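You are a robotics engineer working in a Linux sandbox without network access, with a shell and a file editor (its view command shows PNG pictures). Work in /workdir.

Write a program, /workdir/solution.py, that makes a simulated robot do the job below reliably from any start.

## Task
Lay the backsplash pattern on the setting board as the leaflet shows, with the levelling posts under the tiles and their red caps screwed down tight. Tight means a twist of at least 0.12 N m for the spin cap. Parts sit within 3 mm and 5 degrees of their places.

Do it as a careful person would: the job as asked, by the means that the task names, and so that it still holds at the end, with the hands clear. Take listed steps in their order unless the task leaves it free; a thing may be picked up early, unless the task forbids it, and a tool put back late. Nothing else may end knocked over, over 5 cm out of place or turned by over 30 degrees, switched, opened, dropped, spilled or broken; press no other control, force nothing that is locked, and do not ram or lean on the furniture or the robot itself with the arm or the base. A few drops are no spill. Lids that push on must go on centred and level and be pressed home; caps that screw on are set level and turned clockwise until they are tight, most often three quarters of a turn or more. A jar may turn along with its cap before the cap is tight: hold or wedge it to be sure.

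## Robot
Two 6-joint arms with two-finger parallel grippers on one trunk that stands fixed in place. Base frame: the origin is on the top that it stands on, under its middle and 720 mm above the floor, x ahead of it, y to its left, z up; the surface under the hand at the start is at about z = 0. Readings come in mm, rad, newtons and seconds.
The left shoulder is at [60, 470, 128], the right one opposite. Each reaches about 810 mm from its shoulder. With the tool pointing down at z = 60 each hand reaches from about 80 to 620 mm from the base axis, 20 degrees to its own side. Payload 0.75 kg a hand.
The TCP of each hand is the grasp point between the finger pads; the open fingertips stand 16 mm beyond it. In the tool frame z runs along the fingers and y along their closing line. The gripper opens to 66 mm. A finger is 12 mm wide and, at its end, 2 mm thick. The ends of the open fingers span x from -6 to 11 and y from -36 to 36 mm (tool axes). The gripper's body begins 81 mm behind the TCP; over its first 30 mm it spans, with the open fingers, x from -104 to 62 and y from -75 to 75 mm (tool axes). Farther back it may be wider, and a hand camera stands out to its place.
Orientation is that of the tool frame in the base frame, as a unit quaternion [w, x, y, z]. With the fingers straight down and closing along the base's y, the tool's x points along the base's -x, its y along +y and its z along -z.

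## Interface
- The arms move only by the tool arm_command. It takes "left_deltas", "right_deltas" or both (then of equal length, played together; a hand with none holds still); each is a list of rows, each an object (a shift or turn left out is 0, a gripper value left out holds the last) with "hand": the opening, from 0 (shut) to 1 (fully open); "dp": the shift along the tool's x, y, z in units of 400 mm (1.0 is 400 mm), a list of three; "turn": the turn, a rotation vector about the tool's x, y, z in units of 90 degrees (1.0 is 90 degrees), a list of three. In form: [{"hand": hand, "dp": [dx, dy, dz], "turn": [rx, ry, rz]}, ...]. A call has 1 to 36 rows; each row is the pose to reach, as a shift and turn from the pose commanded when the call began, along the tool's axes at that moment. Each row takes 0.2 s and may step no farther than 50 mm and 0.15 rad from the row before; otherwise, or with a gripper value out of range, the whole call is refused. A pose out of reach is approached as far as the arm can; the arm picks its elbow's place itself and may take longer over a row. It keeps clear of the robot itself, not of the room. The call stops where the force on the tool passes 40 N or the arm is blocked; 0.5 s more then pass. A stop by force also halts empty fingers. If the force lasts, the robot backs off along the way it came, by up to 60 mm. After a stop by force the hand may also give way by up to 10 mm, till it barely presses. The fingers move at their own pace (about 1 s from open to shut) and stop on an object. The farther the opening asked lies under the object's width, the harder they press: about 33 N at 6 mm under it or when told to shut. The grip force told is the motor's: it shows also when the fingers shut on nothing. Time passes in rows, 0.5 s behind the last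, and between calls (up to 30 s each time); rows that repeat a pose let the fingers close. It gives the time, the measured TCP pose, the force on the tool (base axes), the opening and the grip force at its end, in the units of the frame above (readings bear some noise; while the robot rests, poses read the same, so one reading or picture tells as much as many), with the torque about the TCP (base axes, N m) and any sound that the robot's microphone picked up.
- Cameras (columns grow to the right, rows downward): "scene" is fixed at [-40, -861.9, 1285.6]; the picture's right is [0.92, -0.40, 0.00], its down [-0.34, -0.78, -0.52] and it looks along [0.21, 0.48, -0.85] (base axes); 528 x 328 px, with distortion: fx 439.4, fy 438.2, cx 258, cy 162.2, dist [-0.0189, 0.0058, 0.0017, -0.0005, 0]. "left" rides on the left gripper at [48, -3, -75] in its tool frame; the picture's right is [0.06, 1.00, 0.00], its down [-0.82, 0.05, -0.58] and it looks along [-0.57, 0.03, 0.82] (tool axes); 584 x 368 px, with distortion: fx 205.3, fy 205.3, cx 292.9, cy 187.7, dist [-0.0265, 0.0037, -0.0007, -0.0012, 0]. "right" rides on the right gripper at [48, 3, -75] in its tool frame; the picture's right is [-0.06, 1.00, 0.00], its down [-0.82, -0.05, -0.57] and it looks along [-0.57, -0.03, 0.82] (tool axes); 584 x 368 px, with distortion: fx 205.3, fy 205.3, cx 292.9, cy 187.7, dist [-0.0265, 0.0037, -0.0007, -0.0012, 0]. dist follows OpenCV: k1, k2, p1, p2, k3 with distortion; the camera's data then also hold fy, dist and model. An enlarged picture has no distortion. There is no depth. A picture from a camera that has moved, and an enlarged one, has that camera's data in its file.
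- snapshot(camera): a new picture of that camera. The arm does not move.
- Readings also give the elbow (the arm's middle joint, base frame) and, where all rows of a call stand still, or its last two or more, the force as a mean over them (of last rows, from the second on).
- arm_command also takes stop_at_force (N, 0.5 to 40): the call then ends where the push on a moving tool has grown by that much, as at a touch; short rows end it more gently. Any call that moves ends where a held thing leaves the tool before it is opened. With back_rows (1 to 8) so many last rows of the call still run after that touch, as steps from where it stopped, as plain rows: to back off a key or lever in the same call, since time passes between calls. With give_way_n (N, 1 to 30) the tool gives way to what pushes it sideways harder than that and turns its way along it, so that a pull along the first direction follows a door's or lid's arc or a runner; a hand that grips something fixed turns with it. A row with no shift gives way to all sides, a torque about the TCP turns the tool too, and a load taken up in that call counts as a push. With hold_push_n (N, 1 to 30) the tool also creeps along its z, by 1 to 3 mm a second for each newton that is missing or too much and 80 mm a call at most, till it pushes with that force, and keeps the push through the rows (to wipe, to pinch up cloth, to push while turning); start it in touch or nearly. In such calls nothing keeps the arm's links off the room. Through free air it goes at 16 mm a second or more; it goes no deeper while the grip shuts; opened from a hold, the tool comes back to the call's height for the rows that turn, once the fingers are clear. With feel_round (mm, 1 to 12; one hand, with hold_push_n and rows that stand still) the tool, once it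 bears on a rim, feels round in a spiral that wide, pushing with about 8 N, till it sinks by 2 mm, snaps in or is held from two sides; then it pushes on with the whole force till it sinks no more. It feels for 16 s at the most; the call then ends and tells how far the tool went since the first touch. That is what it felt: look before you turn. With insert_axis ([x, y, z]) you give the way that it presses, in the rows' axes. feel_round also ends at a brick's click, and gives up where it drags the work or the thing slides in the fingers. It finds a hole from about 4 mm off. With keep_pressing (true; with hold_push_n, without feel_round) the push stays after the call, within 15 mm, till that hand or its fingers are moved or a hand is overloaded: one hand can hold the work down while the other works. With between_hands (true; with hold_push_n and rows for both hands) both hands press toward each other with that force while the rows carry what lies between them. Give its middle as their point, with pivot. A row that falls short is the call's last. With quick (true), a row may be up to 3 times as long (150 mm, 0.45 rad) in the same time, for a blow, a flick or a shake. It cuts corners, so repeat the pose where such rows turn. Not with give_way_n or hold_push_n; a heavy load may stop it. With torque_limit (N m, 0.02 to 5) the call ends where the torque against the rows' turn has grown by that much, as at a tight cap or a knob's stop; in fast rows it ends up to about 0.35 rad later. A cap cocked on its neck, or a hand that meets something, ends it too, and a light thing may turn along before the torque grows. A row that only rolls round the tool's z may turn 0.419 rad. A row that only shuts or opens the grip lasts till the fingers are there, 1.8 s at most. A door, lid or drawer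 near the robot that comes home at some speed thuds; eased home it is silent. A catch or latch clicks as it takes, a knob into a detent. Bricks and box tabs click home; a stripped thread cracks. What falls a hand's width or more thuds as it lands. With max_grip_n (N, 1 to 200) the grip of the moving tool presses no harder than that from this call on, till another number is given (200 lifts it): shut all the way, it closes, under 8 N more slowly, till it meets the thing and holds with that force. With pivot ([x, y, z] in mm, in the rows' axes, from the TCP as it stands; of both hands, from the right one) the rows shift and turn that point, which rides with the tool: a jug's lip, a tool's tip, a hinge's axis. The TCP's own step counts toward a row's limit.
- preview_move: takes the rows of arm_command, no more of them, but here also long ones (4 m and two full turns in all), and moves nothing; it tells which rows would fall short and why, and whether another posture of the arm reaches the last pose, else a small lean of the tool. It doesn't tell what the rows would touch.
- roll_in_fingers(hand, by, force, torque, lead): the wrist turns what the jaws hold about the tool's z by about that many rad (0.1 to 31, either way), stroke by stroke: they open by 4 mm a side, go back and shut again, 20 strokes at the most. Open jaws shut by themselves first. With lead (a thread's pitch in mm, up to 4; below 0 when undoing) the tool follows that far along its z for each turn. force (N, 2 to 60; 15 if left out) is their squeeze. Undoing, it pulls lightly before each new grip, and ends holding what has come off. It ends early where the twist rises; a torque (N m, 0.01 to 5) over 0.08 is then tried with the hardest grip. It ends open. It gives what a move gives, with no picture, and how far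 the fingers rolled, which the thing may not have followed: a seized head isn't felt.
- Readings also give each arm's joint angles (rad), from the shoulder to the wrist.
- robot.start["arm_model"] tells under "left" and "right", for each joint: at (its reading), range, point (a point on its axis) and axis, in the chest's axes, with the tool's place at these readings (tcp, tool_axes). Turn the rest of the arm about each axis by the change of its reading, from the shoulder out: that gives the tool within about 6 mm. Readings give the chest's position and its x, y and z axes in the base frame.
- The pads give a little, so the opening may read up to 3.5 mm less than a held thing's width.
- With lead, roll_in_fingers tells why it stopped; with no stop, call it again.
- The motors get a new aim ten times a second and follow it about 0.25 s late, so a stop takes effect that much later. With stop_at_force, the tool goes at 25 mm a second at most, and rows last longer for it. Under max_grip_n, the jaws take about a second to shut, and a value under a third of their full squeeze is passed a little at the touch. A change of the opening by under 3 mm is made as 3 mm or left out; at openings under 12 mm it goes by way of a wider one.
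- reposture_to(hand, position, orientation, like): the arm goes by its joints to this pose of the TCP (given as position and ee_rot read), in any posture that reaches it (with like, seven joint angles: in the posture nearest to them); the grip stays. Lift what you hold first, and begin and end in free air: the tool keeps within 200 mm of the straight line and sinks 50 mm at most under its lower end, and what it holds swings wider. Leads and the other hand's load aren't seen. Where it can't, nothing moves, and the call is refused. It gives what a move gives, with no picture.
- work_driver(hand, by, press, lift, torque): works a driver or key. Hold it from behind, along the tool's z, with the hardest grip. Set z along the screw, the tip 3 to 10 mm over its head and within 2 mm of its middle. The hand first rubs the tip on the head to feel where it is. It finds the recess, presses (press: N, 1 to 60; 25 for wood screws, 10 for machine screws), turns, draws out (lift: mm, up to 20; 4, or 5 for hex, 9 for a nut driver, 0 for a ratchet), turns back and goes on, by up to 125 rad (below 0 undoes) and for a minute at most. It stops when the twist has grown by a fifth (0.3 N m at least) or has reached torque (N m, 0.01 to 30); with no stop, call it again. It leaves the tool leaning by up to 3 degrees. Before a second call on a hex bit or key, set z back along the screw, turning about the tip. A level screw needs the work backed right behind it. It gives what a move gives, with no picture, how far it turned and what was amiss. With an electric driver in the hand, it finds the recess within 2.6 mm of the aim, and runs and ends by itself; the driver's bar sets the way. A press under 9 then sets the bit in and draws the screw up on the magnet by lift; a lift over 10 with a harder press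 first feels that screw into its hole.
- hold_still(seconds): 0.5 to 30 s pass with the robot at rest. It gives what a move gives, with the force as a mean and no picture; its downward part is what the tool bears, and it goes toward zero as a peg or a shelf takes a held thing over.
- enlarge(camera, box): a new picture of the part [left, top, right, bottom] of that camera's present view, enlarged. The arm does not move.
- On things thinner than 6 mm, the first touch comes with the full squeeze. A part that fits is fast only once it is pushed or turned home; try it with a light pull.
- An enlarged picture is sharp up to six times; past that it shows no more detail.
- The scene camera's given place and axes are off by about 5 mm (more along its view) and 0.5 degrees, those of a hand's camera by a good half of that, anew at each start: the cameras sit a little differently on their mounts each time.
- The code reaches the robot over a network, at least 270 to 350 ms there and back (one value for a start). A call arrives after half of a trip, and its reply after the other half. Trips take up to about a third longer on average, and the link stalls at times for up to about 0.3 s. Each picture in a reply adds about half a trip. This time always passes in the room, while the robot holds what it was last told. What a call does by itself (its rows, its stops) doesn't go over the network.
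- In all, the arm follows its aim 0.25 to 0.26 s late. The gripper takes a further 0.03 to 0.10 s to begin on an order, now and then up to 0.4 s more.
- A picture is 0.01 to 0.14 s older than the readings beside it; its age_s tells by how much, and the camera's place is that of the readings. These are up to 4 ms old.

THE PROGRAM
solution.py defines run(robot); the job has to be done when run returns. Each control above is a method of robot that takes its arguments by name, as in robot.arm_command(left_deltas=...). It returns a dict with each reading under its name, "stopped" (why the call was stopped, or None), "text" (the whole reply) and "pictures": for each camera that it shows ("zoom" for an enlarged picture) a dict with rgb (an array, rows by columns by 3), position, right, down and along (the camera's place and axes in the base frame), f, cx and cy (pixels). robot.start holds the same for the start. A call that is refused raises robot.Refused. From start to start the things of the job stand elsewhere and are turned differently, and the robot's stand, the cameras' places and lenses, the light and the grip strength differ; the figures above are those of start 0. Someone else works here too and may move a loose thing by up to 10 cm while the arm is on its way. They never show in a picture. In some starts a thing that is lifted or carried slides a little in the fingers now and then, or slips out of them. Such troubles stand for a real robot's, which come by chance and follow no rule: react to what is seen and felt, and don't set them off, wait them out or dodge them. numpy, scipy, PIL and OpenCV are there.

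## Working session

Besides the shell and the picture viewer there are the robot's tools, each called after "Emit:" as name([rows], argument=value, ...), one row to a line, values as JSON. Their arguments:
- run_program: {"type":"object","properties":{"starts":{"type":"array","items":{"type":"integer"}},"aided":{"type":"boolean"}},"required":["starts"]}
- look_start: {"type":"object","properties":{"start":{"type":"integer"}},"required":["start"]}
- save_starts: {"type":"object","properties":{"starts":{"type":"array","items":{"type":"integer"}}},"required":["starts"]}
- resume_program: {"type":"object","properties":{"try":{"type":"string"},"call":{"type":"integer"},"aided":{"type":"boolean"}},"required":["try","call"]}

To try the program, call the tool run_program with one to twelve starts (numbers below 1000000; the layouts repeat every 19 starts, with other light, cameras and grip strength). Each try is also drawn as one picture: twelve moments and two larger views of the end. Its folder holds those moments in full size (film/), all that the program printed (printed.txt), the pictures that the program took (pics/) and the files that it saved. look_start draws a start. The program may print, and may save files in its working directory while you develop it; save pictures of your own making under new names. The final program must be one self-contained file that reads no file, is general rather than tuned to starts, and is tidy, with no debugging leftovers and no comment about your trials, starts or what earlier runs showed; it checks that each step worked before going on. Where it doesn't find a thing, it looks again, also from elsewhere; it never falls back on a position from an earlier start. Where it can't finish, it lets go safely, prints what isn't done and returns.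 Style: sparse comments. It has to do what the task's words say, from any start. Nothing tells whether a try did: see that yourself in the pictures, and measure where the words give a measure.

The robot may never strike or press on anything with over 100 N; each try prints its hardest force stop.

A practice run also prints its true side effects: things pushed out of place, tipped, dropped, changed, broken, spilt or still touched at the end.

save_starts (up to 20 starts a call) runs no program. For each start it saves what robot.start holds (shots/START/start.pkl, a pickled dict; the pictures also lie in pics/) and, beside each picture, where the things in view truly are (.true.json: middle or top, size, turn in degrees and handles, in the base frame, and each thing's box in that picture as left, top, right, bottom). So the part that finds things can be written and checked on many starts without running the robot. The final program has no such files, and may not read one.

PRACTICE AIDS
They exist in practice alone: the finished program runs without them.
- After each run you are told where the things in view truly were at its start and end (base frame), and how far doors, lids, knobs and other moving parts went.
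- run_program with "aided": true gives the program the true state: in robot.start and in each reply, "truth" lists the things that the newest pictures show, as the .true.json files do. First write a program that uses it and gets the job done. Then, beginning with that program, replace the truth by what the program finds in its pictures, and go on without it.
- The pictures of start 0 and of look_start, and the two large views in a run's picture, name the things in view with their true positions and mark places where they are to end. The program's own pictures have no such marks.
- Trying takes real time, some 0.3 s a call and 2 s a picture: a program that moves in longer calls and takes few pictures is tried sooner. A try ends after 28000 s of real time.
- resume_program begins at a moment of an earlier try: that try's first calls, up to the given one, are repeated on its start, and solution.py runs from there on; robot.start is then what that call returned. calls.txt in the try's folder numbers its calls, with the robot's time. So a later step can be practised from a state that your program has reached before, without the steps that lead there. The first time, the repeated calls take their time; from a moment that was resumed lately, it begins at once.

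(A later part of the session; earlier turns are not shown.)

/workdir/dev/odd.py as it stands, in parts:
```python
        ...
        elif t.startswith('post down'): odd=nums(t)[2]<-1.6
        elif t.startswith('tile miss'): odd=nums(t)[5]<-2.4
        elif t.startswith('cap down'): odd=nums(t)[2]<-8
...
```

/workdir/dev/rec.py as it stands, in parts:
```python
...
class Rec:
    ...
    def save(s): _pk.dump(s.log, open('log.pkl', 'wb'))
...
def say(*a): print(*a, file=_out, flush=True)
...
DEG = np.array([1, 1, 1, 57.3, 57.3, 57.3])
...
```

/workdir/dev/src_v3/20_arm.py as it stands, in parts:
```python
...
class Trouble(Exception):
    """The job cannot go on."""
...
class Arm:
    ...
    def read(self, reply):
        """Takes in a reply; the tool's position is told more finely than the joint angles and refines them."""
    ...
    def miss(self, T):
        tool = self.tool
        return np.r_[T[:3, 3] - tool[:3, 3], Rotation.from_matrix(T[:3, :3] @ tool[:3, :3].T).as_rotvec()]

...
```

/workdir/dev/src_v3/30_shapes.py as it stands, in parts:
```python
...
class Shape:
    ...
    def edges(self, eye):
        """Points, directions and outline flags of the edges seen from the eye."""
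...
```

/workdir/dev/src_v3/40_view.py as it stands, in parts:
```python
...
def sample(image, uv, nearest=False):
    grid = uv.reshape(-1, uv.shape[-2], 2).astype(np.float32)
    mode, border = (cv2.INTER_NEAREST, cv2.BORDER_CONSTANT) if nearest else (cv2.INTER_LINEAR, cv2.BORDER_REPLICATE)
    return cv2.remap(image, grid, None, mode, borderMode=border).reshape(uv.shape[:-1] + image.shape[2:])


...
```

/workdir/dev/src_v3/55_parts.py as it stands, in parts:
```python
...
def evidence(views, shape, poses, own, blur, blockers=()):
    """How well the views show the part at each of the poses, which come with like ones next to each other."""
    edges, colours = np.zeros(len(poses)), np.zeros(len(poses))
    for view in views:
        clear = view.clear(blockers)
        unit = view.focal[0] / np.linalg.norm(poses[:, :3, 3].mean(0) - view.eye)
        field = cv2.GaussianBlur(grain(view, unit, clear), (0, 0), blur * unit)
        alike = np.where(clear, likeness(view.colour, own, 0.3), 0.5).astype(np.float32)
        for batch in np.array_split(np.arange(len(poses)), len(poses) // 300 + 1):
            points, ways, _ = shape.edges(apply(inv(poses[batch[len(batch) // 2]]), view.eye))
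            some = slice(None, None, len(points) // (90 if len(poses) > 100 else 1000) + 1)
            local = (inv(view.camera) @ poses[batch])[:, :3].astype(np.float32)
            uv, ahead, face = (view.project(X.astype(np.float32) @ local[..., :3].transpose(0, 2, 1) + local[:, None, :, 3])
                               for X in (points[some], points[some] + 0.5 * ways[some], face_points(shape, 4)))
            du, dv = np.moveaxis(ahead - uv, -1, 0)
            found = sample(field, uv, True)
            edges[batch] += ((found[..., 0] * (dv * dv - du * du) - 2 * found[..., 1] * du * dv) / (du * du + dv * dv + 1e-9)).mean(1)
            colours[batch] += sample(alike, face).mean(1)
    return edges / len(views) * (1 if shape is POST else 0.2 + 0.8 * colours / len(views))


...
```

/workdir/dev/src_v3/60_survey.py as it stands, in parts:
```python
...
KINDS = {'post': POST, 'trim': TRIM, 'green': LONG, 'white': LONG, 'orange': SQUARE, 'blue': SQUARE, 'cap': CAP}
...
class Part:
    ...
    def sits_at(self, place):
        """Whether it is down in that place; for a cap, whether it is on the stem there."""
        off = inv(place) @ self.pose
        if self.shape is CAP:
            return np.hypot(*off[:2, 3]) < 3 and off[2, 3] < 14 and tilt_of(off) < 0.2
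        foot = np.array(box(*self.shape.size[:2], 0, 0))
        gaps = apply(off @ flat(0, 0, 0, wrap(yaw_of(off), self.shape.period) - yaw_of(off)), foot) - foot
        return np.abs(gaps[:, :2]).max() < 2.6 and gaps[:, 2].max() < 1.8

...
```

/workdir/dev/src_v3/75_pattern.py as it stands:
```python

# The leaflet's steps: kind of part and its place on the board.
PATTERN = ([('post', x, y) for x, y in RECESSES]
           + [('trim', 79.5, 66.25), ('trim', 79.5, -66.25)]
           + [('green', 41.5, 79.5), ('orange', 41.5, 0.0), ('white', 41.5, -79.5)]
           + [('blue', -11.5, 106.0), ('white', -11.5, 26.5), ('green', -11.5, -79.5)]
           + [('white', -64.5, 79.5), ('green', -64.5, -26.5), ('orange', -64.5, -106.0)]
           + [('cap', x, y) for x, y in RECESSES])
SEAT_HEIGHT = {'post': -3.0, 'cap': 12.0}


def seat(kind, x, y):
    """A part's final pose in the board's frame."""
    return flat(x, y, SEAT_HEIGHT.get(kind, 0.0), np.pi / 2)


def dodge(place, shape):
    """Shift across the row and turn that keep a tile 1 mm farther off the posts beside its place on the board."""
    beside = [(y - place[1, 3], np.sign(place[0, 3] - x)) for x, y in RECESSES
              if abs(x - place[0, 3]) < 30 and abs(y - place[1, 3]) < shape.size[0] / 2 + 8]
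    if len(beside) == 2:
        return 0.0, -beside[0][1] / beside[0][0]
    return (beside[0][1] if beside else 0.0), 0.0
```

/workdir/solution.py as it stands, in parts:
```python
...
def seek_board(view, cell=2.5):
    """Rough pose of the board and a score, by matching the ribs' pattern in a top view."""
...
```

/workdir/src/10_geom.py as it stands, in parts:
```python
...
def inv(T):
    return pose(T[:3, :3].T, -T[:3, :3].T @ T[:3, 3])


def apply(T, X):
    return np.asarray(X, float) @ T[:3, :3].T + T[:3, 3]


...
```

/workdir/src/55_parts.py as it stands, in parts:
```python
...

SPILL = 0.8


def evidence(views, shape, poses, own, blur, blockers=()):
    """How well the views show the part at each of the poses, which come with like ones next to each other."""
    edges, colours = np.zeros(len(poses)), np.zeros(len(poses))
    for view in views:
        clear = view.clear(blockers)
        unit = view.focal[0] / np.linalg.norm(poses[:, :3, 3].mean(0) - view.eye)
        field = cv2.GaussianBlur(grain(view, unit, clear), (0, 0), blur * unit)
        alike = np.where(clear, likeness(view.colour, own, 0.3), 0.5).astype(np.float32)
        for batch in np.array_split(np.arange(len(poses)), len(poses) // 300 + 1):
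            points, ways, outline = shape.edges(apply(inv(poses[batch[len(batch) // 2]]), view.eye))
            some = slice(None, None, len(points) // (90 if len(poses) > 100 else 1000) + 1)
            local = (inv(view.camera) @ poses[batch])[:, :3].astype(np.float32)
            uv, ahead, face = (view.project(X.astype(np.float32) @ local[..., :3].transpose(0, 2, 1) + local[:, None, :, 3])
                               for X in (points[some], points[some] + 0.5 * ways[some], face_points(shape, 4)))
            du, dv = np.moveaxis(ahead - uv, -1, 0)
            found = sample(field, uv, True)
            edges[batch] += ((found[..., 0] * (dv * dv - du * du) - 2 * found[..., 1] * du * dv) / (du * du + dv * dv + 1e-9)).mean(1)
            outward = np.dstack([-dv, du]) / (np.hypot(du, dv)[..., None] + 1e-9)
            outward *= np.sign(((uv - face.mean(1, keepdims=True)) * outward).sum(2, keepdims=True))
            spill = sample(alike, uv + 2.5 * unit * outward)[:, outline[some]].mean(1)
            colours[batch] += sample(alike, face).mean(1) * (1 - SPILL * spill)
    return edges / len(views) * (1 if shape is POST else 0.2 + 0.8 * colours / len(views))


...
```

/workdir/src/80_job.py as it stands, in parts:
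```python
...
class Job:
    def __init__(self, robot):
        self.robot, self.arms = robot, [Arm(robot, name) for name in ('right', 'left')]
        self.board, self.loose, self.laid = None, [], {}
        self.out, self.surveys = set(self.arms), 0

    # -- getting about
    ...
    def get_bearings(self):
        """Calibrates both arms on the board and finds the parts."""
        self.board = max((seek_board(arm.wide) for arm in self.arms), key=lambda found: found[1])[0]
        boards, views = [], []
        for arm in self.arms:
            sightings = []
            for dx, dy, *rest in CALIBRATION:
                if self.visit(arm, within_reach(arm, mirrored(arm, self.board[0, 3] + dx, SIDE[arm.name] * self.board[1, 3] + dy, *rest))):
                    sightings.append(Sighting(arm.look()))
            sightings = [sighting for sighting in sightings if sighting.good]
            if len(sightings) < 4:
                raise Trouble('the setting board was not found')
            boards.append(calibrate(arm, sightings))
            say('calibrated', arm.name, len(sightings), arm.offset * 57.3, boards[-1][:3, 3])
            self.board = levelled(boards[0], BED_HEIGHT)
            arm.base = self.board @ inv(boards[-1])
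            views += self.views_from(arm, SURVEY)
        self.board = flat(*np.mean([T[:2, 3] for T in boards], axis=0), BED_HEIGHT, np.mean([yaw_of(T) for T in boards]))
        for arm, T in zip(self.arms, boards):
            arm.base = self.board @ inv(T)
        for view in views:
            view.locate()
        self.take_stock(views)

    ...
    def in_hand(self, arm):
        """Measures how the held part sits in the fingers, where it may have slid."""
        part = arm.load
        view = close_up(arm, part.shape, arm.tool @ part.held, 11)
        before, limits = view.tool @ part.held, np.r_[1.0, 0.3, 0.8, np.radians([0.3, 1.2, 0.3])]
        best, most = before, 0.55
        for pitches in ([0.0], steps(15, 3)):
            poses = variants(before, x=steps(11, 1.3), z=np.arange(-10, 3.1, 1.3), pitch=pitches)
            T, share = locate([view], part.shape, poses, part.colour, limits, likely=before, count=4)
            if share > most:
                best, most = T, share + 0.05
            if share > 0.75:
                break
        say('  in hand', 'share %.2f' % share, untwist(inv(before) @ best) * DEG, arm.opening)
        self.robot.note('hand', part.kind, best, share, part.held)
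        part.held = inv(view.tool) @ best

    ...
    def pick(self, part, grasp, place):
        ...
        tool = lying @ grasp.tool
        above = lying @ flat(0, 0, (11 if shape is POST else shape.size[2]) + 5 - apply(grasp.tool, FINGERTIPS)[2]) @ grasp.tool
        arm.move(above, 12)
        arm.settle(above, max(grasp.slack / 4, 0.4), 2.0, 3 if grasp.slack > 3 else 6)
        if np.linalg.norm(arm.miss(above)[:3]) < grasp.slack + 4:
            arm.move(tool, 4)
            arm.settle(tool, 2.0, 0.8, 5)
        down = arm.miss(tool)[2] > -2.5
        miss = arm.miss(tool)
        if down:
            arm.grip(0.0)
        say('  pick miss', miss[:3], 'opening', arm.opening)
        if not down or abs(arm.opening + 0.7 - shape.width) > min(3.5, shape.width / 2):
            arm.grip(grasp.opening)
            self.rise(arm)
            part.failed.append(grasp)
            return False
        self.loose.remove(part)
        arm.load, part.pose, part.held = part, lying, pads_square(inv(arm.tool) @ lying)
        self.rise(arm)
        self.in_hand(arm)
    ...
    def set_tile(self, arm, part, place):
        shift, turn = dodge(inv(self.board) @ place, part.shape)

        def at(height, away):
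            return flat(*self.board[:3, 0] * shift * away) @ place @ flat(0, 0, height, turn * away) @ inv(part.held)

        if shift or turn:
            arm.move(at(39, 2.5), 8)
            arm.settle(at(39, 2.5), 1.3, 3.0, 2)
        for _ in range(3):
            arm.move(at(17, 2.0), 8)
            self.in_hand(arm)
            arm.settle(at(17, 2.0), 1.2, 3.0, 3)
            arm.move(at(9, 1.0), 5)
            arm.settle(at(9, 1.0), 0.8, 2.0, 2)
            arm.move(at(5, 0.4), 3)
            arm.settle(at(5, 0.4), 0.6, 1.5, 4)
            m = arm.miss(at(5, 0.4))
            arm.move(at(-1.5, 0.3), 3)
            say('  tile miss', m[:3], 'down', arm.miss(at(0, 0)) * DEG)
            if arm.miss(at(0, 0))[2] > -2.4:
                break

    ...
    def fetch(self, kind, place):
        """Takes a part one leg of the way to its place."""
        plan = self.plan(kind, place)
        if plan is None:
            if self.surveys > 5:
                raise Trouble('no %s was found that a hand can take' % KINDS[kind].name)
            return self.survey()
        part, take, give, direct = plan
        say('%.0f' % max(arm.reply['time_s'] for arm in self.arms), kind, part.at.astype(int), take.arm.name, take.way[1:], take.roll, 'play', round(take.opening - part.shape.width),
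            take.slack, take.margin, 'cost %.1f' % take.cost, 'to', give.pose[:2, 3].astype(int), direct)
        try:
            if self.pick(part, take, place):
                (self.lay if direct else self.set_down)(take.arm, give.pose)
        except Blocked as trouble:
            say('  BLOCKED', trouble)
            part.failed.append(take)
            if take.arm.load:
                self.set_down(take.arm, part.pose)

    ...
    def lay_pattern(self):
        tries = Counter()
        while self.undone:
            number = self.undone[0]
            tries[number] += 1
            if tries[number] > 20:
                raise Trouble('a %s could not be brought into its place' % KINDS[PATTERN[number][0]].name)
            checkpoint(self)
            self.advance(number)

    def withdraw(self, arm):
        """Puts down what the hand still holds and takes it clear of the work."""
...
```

```bash
cd /workdir && grep -l "" runs/01[34]*/out.txt | wc -l; grep -H -B2 "^stock \[" runs/01[034]*/out.txt | cut -c1-200 | head -60; grep -H "SLIP\|BLOCKED\|stopped" runs/01[34]*/out.txt | cut -c1-220
```

```text
16
runs/010_start1/out.txt-600 blue [110  70] left (0, 0.0) open 62.0 to [324 100] True
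runs/010_start1/out.txt-  inspect blue share 0.00 [-0.75 -0.36  0.   -0.   -0.   -0.78]
runs/010_start1/out.txt:stock [110.62  70.78] 8 [('gr', 375, 327, 0.9), ('gr', 120, -136, 0.66), ('wh', 186, -288, 0.82), ('wh', 149, -17, 0.71), ('or', 458, 339, 0.87), ('ca', 384, -431, 0.85), ('ca'
runs/010_start1/out.txt:stock [110.62  70.78] 8 [('gr', 375, 327, 0.9), ('gr', 120, -136, 0.66), ('wh', 186, -288, 0.82), ('wh', 150, -17, 0.7), ('or', 458, 339, 0.87), ('ca', 384, -431, 0.85), ('ca',
--
runs/010_start1/out.txt-  pick miss [0.05 0.36 0.04] opening 46.9 force 27.8
runs/010_start1/out.txt-  gone 0.0
runs/010_start1/out.txt:stock [458.79 339.24] 4 [('or', 456, 338, 0.88), ('ca', 482, 177, 0.86), ('ca', 384, -431, 0.85), ('ca', 403, -256, 0.85)]
--
runs/010_start3/out.txt-  pick miss [ 1.2  -1.77 -0.08] opening 47.1 force 32.8
runs/010_start3/out.txt-  gone 0.0
runs/010_start3/out.txt:stock [ 410.  -232.4] 9 [('gr', 226, 297, 0.89), ('gr', 175, -102, 0.53), ('wh', 277, -310, 0.95), ('wh', 297, 154, 0.94), ('or', 334, 450, 0.9), ('bl', 407, -234, 0.77), ('ca'
--
runs/013_start1/out.txt-297 post [517  59] left (0, 0.24) play 14 7.0 8 cost 1.6 to [348 -59] True
runs/013_start1/out.txt-  inspect share 0.31 [-2.94  5.07  0.01  0.   -0.   -0.73]
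runs/013_start1/out.txt:stock [517.42  59.05] 15 [('po', 520, 53, 0.32), ('tr', 430, 495, 0.77), ('tr', 399, -367, 0.71), ('gr', 375, 327, 0.9), ('gr', 135, 230, 0.72), ('gr', 120, -137, 0.62), ('wh',
--
runs/013_start14/out.txt-149 post [ 391 -191] right (0, 0.12) play 14 7.0 8 cost 0.5 to [300  53] True
runs/013_start14/out.txt-  inspect share 0.00 [-0.21 -0.19 -0.   -0.   -0.   -0.36]
runs/013_start14/out.txt:stock [ 391.34 -191.14] 17 [('po', 338, -263, 0.93), ('po', 466, -152, 0.54), ('po', 648, -301, 0.44), ('tr', 470, 432, 0.72), ('tr', 531, -259, 0.62), ('gr', 361, 323, 0.93),
--
runs/014_start4/out.txt-1142 white [605 211] left (-8, 0.24) play 14 7.0 8 cost 1.4 to [269 -20] True
runs/014_start4/out.txt-  inspect share 0.60 [ 0.53 -1.27 -0.01  0.   -0.    0.01]
runs/014_start4/out.txt:stock [605.26 211.22] 6 [('gr', 486, 339, 0.86), ('wh', 604, 211, 0.85), ('or', 344, 240, 0.86), ('ca', 481, -208, 0.88), ('ca', 314, -392, 0.87), ('ca', 206, 23, 0.85)]
--
runs/014_start5/out.txt-216 post [ 581 -357] right (0, -0.24) play 14 7.0 8 cost 1.7 to [ 302 -203] True
runs/014_start5/out.txt-  inspect share 0.04 [-0.08  1.05  0.   -0.    0.   -0.26]
runs/014_start5/out.txt:stock [ 581.48 -357.55] 16 [('po', 444, 102, 0.64), ('po', 518, -284, 0.34), ('tr', 602, 261, 0.6), ('tr', 375, -584, 0.4), ('gr', 270, 395, 0.81), ('gr', 165, 88, 0.8), ('gr',
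--
runs/014_start6/out.txt-853 green [ 500 -418] right (-8, 0.0) play 14 7.0 8 cost 0.2 to [329 -80] True
runs/014_start6/out.txt-  inspect share 0.06 [ 2.21  0.25 -0.01  0.    0.   -2.39]
runs/014_start6/out.txt:stock [ 500.88 -418.43] 7 [('gr', 351, 334, 0.88), ('gr', 493, -500, 0.69), ('wh', 247, 214, 0.9), ('or', 521, 90, 0.88), ('ca', 375, 246, 0.82), ('ca', 135, -75, 0.8), ('ca', 
--
runs/014_start7/out.txt-222 post [ 475 -199] right (0, -0.24) play 14 7.0 8 cost 1.3 to [ 249 -157] True
runs/014_start7/out.txt-  inspect share 0.00 [-0.63  0.27 -0.    0.    0.   90.24]
runs/014_start7/out.txt:stock [ 475.21 -199.16] 16 [('po', 421, -270, 0.7), ('po', 485, 68, 0.64), ('tr', 358, -360, 0.9), ('tr', 378, 144, 0.81), ('gr', 248, -261, 0.9), ('gr', 215, 394, 0.71), ('gr'
--
runs/014_start9/out.txt-641 white [220 601] left (-8, 0.0) play 14 7.0 8 cost 0.4 to [376  17] True
runs/014_start9/out.txt-  inspect share 0.17 [-4.03 -0.48 -0.02  0.    0.   -1.71]
runs/014_start9/out.txt:stock [220.84 601.09] 10 [('gr', 323, 298, 0.87), ('gr', 202, -303, 0.72), ('wh', 266, 573, 0.93), ('wh', 272, -189, 0.91), ('wh', 553, -359, 0.86), ('or', 450, 349, 0.9), ('bl
runs/013_start3/out.txt:  SLIP [435.12 396.7   10.12] [ -0.81  -0.24 -10.12] ['stopped in row 6 (left hand): the held thing left the tool; the commanded pose is now the measured one']
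runs/014_start10/out.txt:  SLIP [336.68   7.53  72.85] [  23.   -100.49   -8.52] ['stopped in row 13 (right hand): the held thing left the tool; the commanded pose is now the measured one']
runs/014_start11/out.txt:  go stopped ["right hand out of reach, approached as far as the arm can: row 3 (row 3: the arm would meet the robot's body; short by 14.0 mm and 0.035 rad)"]
runs/014_start11/out.txt:  BLOCKED the right hand did not get where it should
runs/014_start11/out.txt:  go stopped ["right hand out of reach, approached as far as the arm can: row 3 (row 3: the arm would meet the robot's body; short by 11.0 mm and 0.017 rad)"]
runs/014_start11/out.txt:  BLOCKED the right hand did not get where it should
runs/014_start13/out.txt:    creep -1.55 0.000 0.01 ['stopped in row 1 (left hand): the held thing left the tool; the commanded pose is now the measured one']
runs/014_start2/out.txt:  go stopped ["left hand out of reach, approached as far as the arm can: row 14 (row 14: the arm would meet the robot's body; short by 3.0 mm and 0.0 rad)"]
runs/014_start2/out.txt:  BLOCKED the left hand did not get where it should
runs/014_start2/out.txt:  go stopped ["left hand out of reach, approached as far as the arm can: row 2 (row 2: the arm would meet the robot's body; short by 1.0 mm and 0.105 rad)"]
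runs/014_start2/out.txt:  BLOCKED the left hand did not get where it should
runs/014_start2/out.txt:  go stopped ["left hand out of reach, approached as far as the arm can: row 23 (row 23: the arm would meet the robot's body; short by 2.0 mm and 0.122 rad)"]
runs/014_start2/out.txt:  BLOCKED the left hand did not get where it should
runs/014_start2/out.txt:  go stopped ["left hand out of reach, approached as far as the arm can: row 15 (row 15: the arm would meet the robot's body; short by 2.0 mm and 0.14 rad)"]
runs/014_start2/out.txt:  BLOCKED the left hand did not get where it should
runs/014_start2/out.txt:  go stopped ["left hand out of reach, approached as far as the arm can: row 26 (row 26: the arm would meet the robot's body; short by 5.0 mm and 0.157 rad)"]
runs/014_start2/out.txt:  BLOCKED the left hand did not get where it should
runs/014_start2/out.txt:  go stopped ["left hand out of reach, approached as far as the arm can: row 4 (row 4: the arm would meet the robot's body; short by 2.0 mm and 0.105 rad)"]
runs/014_start2/out.txt:  BLOCKED the left hand did not get where it should
runs/014_start2/out.txt:  go stopped ["left hand out of reach, approached as far as the arm can: row 2 (row 2: the arm would meet the robot's body; short by 14.0 mm and 0.07 rad)"]
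runs/014_start2/out.txt:  BLOCKED the left hand did not get where it should
runs/014_start2/out.txt:  go stopped ["left hand out of reach, approached as far as the arm can: row 26 (row 26: the arm would meet the robot's body; short by 2.0 mm and 0.14 rad)"]
runs/014_start2/out.txt:  BLOCKED the left hand did not get where it should
runs/014_start2/out.txt:  go stopped ["left hand out of reach, approached as far as the arm can: row 1 (row 1: the arm would meet the robot's body; short by 6.0 mm and 0.052 rad)"]
runs/014_start2/out.txt:  go stopped ["left hand out of reach, approached as far as the arm can: row 4 (row 4: the arm would meet the robot's body; short by 5.0 mm and 0.0 rad)"]
runs/014_start2/out.txt:  BLOCKED the left hand did not get where it should
runs/014_start2/out.txt:  go stopped ["left hand out of reach, approached as far as the arm can: row 5 (row 5: the arm would meet the robot's body; short by 6.0 mm and 0.14 rad)"]
runs/014_start2/out.txt:  BLOCKED the left hand did not get where it should
runs/014_start2/out.txt:  go stopped ["left hand out of reach, approached as far as the arm can: row 2 (row 2: the arm would meet the robot's body; short by 2.0 mm and 0.157 rad)"]
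runs/014_start2/out.txt:  BLOCKED the left hand did not get where it should
runs/014_start4/out.txt:  BLOCKED the fingers have no room at the place
runs/014_start5/out.txt:  SLIP [ 150.73 -250.63   86.3 ] [ -1.07  -0.58 -39.21] ['stopped in row 5 (right hand): the held thing left the tool; the commanded pose is now the measured one']
runs/014_start5/out.txt:  BLOCKED the fingers have no room at the place
```

```bash
cd /workdir && cat runs/014_start5/printed.txt | head -60; cat dev/lint.py; cat dev/b_search.py
```

```text
real 2548
import ast,sys,builtins,symtable,re
src=open(sys.argv[1] if len(sys.argv)>1 else 'solution.py').read()
top=symtable.symtable(src,'s','exec'); g={s.get_name() for s in top.get_symbols() if s.is_assigned() or s.is_imported() or s.is_namespace()}
used=set()
def walk(t):
    for s in t.get_symbols():
        if s.is_referenced() and (s.is_global() or t is top):
            used.add(s.get_name())
            if s.get_name() not in g and not hasattr(builtins,s.get_name()): print('undefined',s.get_name(),t.get_name(),t.get_lineno())
        if t.get_type()=='function' and s.is_assigned() and not s.is_referenced() and not s.is_parameter() and s.get_name()!='_' and not any(s.get_name() in [x.get_name() for x in c.get_symbols()] for c in t.get_children()): print('unused local',s.get_name(),t.get_name(),t.get_lineno())
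    for c in t.get_children(): walk(c)
walk(top); print('unused globals',g-used)
tree=ast.parse(src)
attrs_set={n.attr for n in ast.walk(tree) if isinstance(n,ast.Attribute) and isinstance(n.ctx,ast.Store)}|{f.name for c in ast.walk(tree) if isinstance(c,ast.ClassDef) for f in c.body if isinstance(f,ast.FunctionDef)}
attrs_get={n.attr for n in ast.walk(tree) if isinstance(n,ast.Attribute) and isinstance(n.ctx,ast.Load)}
print('attrs never read',{a for a in attrs_set-attrs_get if not a.startswith('__')})
own={n.attr for n in ast.walk(tree) if isinstance(n,ast.Attribute) and isinstance(n.value,ast.Name) and n.value.id in('self','arm','part','view','job','grasp','take','give','cap','shape','terrain','other')}
print('attrs never set',own-attrs_set)
exec(open('/workdir/dev/bench.py').read())
if os.environ.get('PRE'): exec(os.environ['PRE'])
import collections
run=sys.argv[1]; st=collections.defaultdict(list); t0=time.time()
for s in map(int,sys.argv[2:]):
  for i,j,part,vs,guess,radius,span,place,T,share,t in searches(run,s):
    ok=j.search(part,vs,guess,radius,span,place); F,sh=j.robot.last[2:4]; part.pose=F
    if t is None: continue
    dz=apply(F,[0,0,part.shape.size[2]/2])[2]-t['centre'][2]; tilt=np.degrees(tilt_of(F))
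    true_sits=abs(t['centre'][2]-place[2,3]-part.shape.size[2]/2)<(0.9 if part.shape is not CAP else 8) and t['tilt']<2
    st[part.shape.name].append((sh,dz,tilt-t['tilt']))
    if (part.sits_at(place)!=true_sits and radius<20) or not ok or abs(dz)>1.3 or abs(tilt-t['tilt'])>1.5: print(s,i,part.kind,radius,'%.2f'%sh,untwist(inv(guess)@F)*DEG,'sits',part.sits_at(place),'truth',t['centre'][2],t['tilt'])
for k,v in st.items(): v=np.array(v); print(k,len(v),'share min/mean %.2f %.2f'%(v[:,0].min(),v[:,0].mean()),'dz %.2f+-%.2f'%(v[:,1].mean(),v[:,1].std()),'tilt mean %.2f max %.2f'%(np.abs(v[:,2]).mean(),np.abs(v[:,2]).max()))
print('time %.0f'%(time.time()-t0))
```

```bash
cd /workdir && python3 - <<'E'
import re,glob,collections,numpy as np
def nums(s): return [float(x) for x in re.findall(r'-?\d+\.?\d*',s)]
D=collections.defaultdict(list)
for f in glob.glob('runs/01[34]_start*/out.txt'):
    kind=None; last=None
    for l in open(f):
        if re.match(r'\d+ ',l): kind=l.split()[1]
        if l.strip().startswith('search 9'): last=nums(l)
        if l.strip()=='sits True' and last: D[kind].append(last[3:9]); last=None
np.set_printoptions(precision=2,suppress=True)
for k,v in D.items():
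    v=np.array(v); print(k,len(v),'dz mean %.2f sd %.2f max %.2f'%(v[:,2].mean(),v[:,2].std(),v[:,2].max()),'top',np.sort(v[:,2])[-4:],'xy max',np.abs(v[:,:2]).max(0))
E
```

```text
post 47 dz mean 0.22 sd 0.23 max 0.64 top [0.6  0.6  0.64 0.64] xy max [1.02 0.68]
trim 30 dz mean 0.02 sd 0.55 max 0.61 top [0.36 0.4  0.44 0.61] xy max [1.09 0.76]
green 43 dz mean -0.18 sd 0.23 max 0.45 top [0.16 0.18 0.29 0.45] xy max [0.85 0.96]
orange 29 dz mean -0.33 sd 0.27 max 0.25 top [-0.   -0.    0.05  0.25] xy max [0.67 1.54]
white 43 dz mean -0.03 sd 0.30 max 0.68 top [0.48 0.48 0.5  0.68] xy max [0.9  1.07]
blue 15 dz mean -0.24 sd 0.34 max 0.51 top [-0.04  0.1   0.27  0.51] xy max [0.72 0.83]
cap 84 dz mean 2.32 sd 2.60 max 6.00 top [5.55 5.59 5.6  6.  ] xy max [1.46 0.88]
```

```bash
cd /workdir && python3 - <<'E'
import re
def sub(f,a,b):
    s=open(f).read(); assert s.count(a)==1,(f,a,s.count(a)); open(f,'w').write(s.replace(a,b))
p='src/55_parts.py'
sub(p,'SPILL = 0.8\n\n\n','')
sub(p,"""            outward = np.dstack([-dv, du]) / (np.hypot(du, dv)[..., None] + 1e-9)
            outward *= np.sign(((uv - face.mean(1, keepdims=True)) * outward).sum(2, keepdims=True))
            spill = sample(alike, uv + 2.5 * unit * outward)[:, outline[some]].mean(1)
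            colours[batch] += sample(alike, face).mean(1) * (1 - SPILL * spill)
""","""            colours[batch] += sample(alike, face).mean(1)
""")
sub(p,"points, ways, outline = shape.edges(apply(inv(poses[batch","points, ways, _ = shape.edges(apply(inv(poses[batch")
p='src/60_survey.py'
sub(p,"return np.abs(gaps[:, :2]).max() < 2.6 and gaps[:, 2].max() < 1.8","return np.abs(gaps[:, :2]).max() < 2.6 and gaps[:, 2].max() < 1.8 and gaps[:, 2].mean() < 1.2")
p='src/80_job.py'
sub(p,"z=np.arange(-10, 3.1, 1.3)","z=np.arange(-10, 4.5, 1.3)")
sub(p,"""take.opening - part.shape.width),
            take.slack""","""take.opening - part.shape.width), take.slack""")
sub(p,"        miss = arm.miss(tool)\n        if down:","        say('  pick miss', arm.miss(tool)[:3])\n        if down:")
sub(p,"        say('  pick miss', miss[:3], 'opening', arm.opening)\n","        say('  gripped', arm.opening)\n")
sub(p,"            m = arm.miss(at(5, 0.4))\n","            say('  tile miss', arm.miss(at(5, 0.4))[:3])\n")
sub(p,"say('  tile miss', m[:3], 'down', arm.miss(at(0, 0)) * DEG)","say('  tile down', arm.miss(at(0, 0)) * DEG)")
E
diff dev/src_v3/55_parts.py src/55_parts.py
cat > src/90_run.py <<'E'


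def run(robot):
    job = Job(robot)
    try:
        job.get_bearings()
        job.lay_pattern()
    except Exception as trouble:
        say(_tb.format_exc())
        print('Stopped: %s.' % trouble)
        print('Not done: %s.' % ', '.join('step %d (%s)' % (number + 1, job.label(number)) for number in job.undone))
    for arm in job.arms:
        job.withdraw(arm)
E
python3 - <<'E'
def sub(f,a,b):
    s=open(f).read(); assert s.count(a)==1,(f,a,s.count(a)); open(f,'w').write(s.replace(a,b))
sub('/workdir/src/90_run.py',"""', '.join('step %d (%s)' % (number + 1, job.label(number)) for number in job.undone))""",
"""', '.join(label(number) for number in job.undone))""")
sub('/workdir/src/75_pattern.py',"def seat(kind, x, y):","""def label(number):
    kind, x, y = PATTERN[number]
    colour = '' if kind in KINDS[kind].name else kind + ' '
    return 'the %s%s at (%d, %d) on the board' % (colour, KINDS[kind].name, x, y)


def seat(kind, x, y):""")
sub('/workdir/src/80_job.py',"raise Trouble('a %s could not be brought into its place' % KINDS[PATTERN[number][0]].name)","raise Trouble('%s could not be brought into its place' % label(number))")
E
cat > dev/j1.py <<'E'
_run = run
def run(robot):
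    robot = Rec(robot)
    try:
        _run(robot)
    finally:
        robot.save(); print('real', round(_tm.time() - robot.t0))
E
cat > dev/final.sh <<'E'
#!/bin/bash
# final.sh [out] : the tidy program = src without the debug lines
cd /workdir; out=${1:-solution.py}
cat src/*.py | grep -v -E '^\s*(say\(|self\.robot\.note\(|checkpoint\()' > $out; python3 dev/lint.py $out
E
chmod +x dev/final.sh; dev/final.sh /tmp/final.py; dev/mk.sh dev/j1.py; python3 dev/lint.py; sed -n '/def withdraw/,$p' src/80_job.py; cat dev/b_hand.py | head -5
```

```text
unused local at path 200
unused local angles turned 331
unused local x trim_corners 361
unused local radius trim_corners 361
unused local arc trim_corners 361
unused local here slopes 475
unused local board errors 702
unused local masks fit_part 742
unused local x rib_solids 830
unused local near find_parts 986
unused local drawn route 1198
unused local merit views_round 1385
unused local view merit 1397
unused local blockers inspect 1439
unused local limits inspect 1439
unused local trouble fetch 1666
unused globals {'run'}
attrs never read {'way'}
attrs never set set()
unused local at path 200
unused local angles turned 331
unused local x trim_corners 361
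unused local radius trim_corners 361
unused local arc trim_corners 361
unused local here slopes 475
unused local board errors 702
unused local masks fit_part 742
unused local x rib_solids 830
unused local near find_parts 986
unused local drawn route 1198
unused local merit views_round 1388
unused local view merit 1400
unused local blockers inspect 1444
unused local limits inspect 1444
unused local pt job_state 1789
unused globals {'_io', 'restore', '_os'}
attrs never read set()
attrs never set set()
    def withdraw(self, arm):
        """Puts down what the hand still holds and takes it clear of the work."""
        with suppress(Trouble):
            if arm.load:
                self.set_down(arm, arm.load.pose)
        with suppress(Trouble):
            if arm.load:
                foot = apply(arm.tool @ arm.load.held, underside(arm.load.shape))
                arm.move(raised(arm.tool, -self.terrain().room(foot, 0)), 8)
        with suppress(Trouble):
            if arm.opening < OPEN - 20 or arm.load:
                arm.grip(arm.opening + 8)
                self.rise(arm)
            self.park(arm)
exec(open('/workdir/dev/bench.py').read())
if os.environ.get('PRE'): exec(os.environ['PRE'])
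import collections
run=sys.argv[1]; st=collections.defaultdict(list); t0=time.time(); only=os.environ.get('ONLY')
for s in map(int,sys.argv[2:]):
```

```bash
cd /workdir && python3 - <<'E'
def sub(f,a,b):
    s=open(f).read(); assert s.count(a)==1,(f,a,s.count(a)); open(f,'w').write(s.replace(a,b))
p='src/80_job.py'
sub(p,"""        self.board, self.loose, self.laid = None, [], {}
        self.out, self.surveys = set(self.arms), 0
""","""        self.board = max((seek_board(arm.wide) for arm in self.arms), key=lambda found: found[1])[0]
        self.loose, self.laid = [], {}
        self.out, self.surveys = set(self.arms), 0
""")
sub(p,"""        self.board = max((seek_board(arm.wide) for arm in self.arms), key=lambda found: found[1])[0]
        boards, views""","""        boards, views""")
p='dev/odd.py'
sub(p,"elif t.startswith('tile miss'): odd=nums(t)[5]<-2.4","elif t.startswith('tile miss'): odd=max(map(abs,nums(t)[:2]))>1.2\n        elif t.startswith('tile down'): odd=nums(t)[2]<-2.4\n        elif t.startswith('gripped'): odd=min(abs(nums(t)[0]+0.7-w) for w in (3.7,18,26.4,48))>1.5")
E
dev/mk.sh dev/j1.py; python3 dev/lint.py | grep -v "unused local"; rm -rf dev/src_v4; cp -r src dev/src_v4
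```

```text
unused globals {'_io', '_os', 'restore'}
attrs never read set()
attrs never set set()
```

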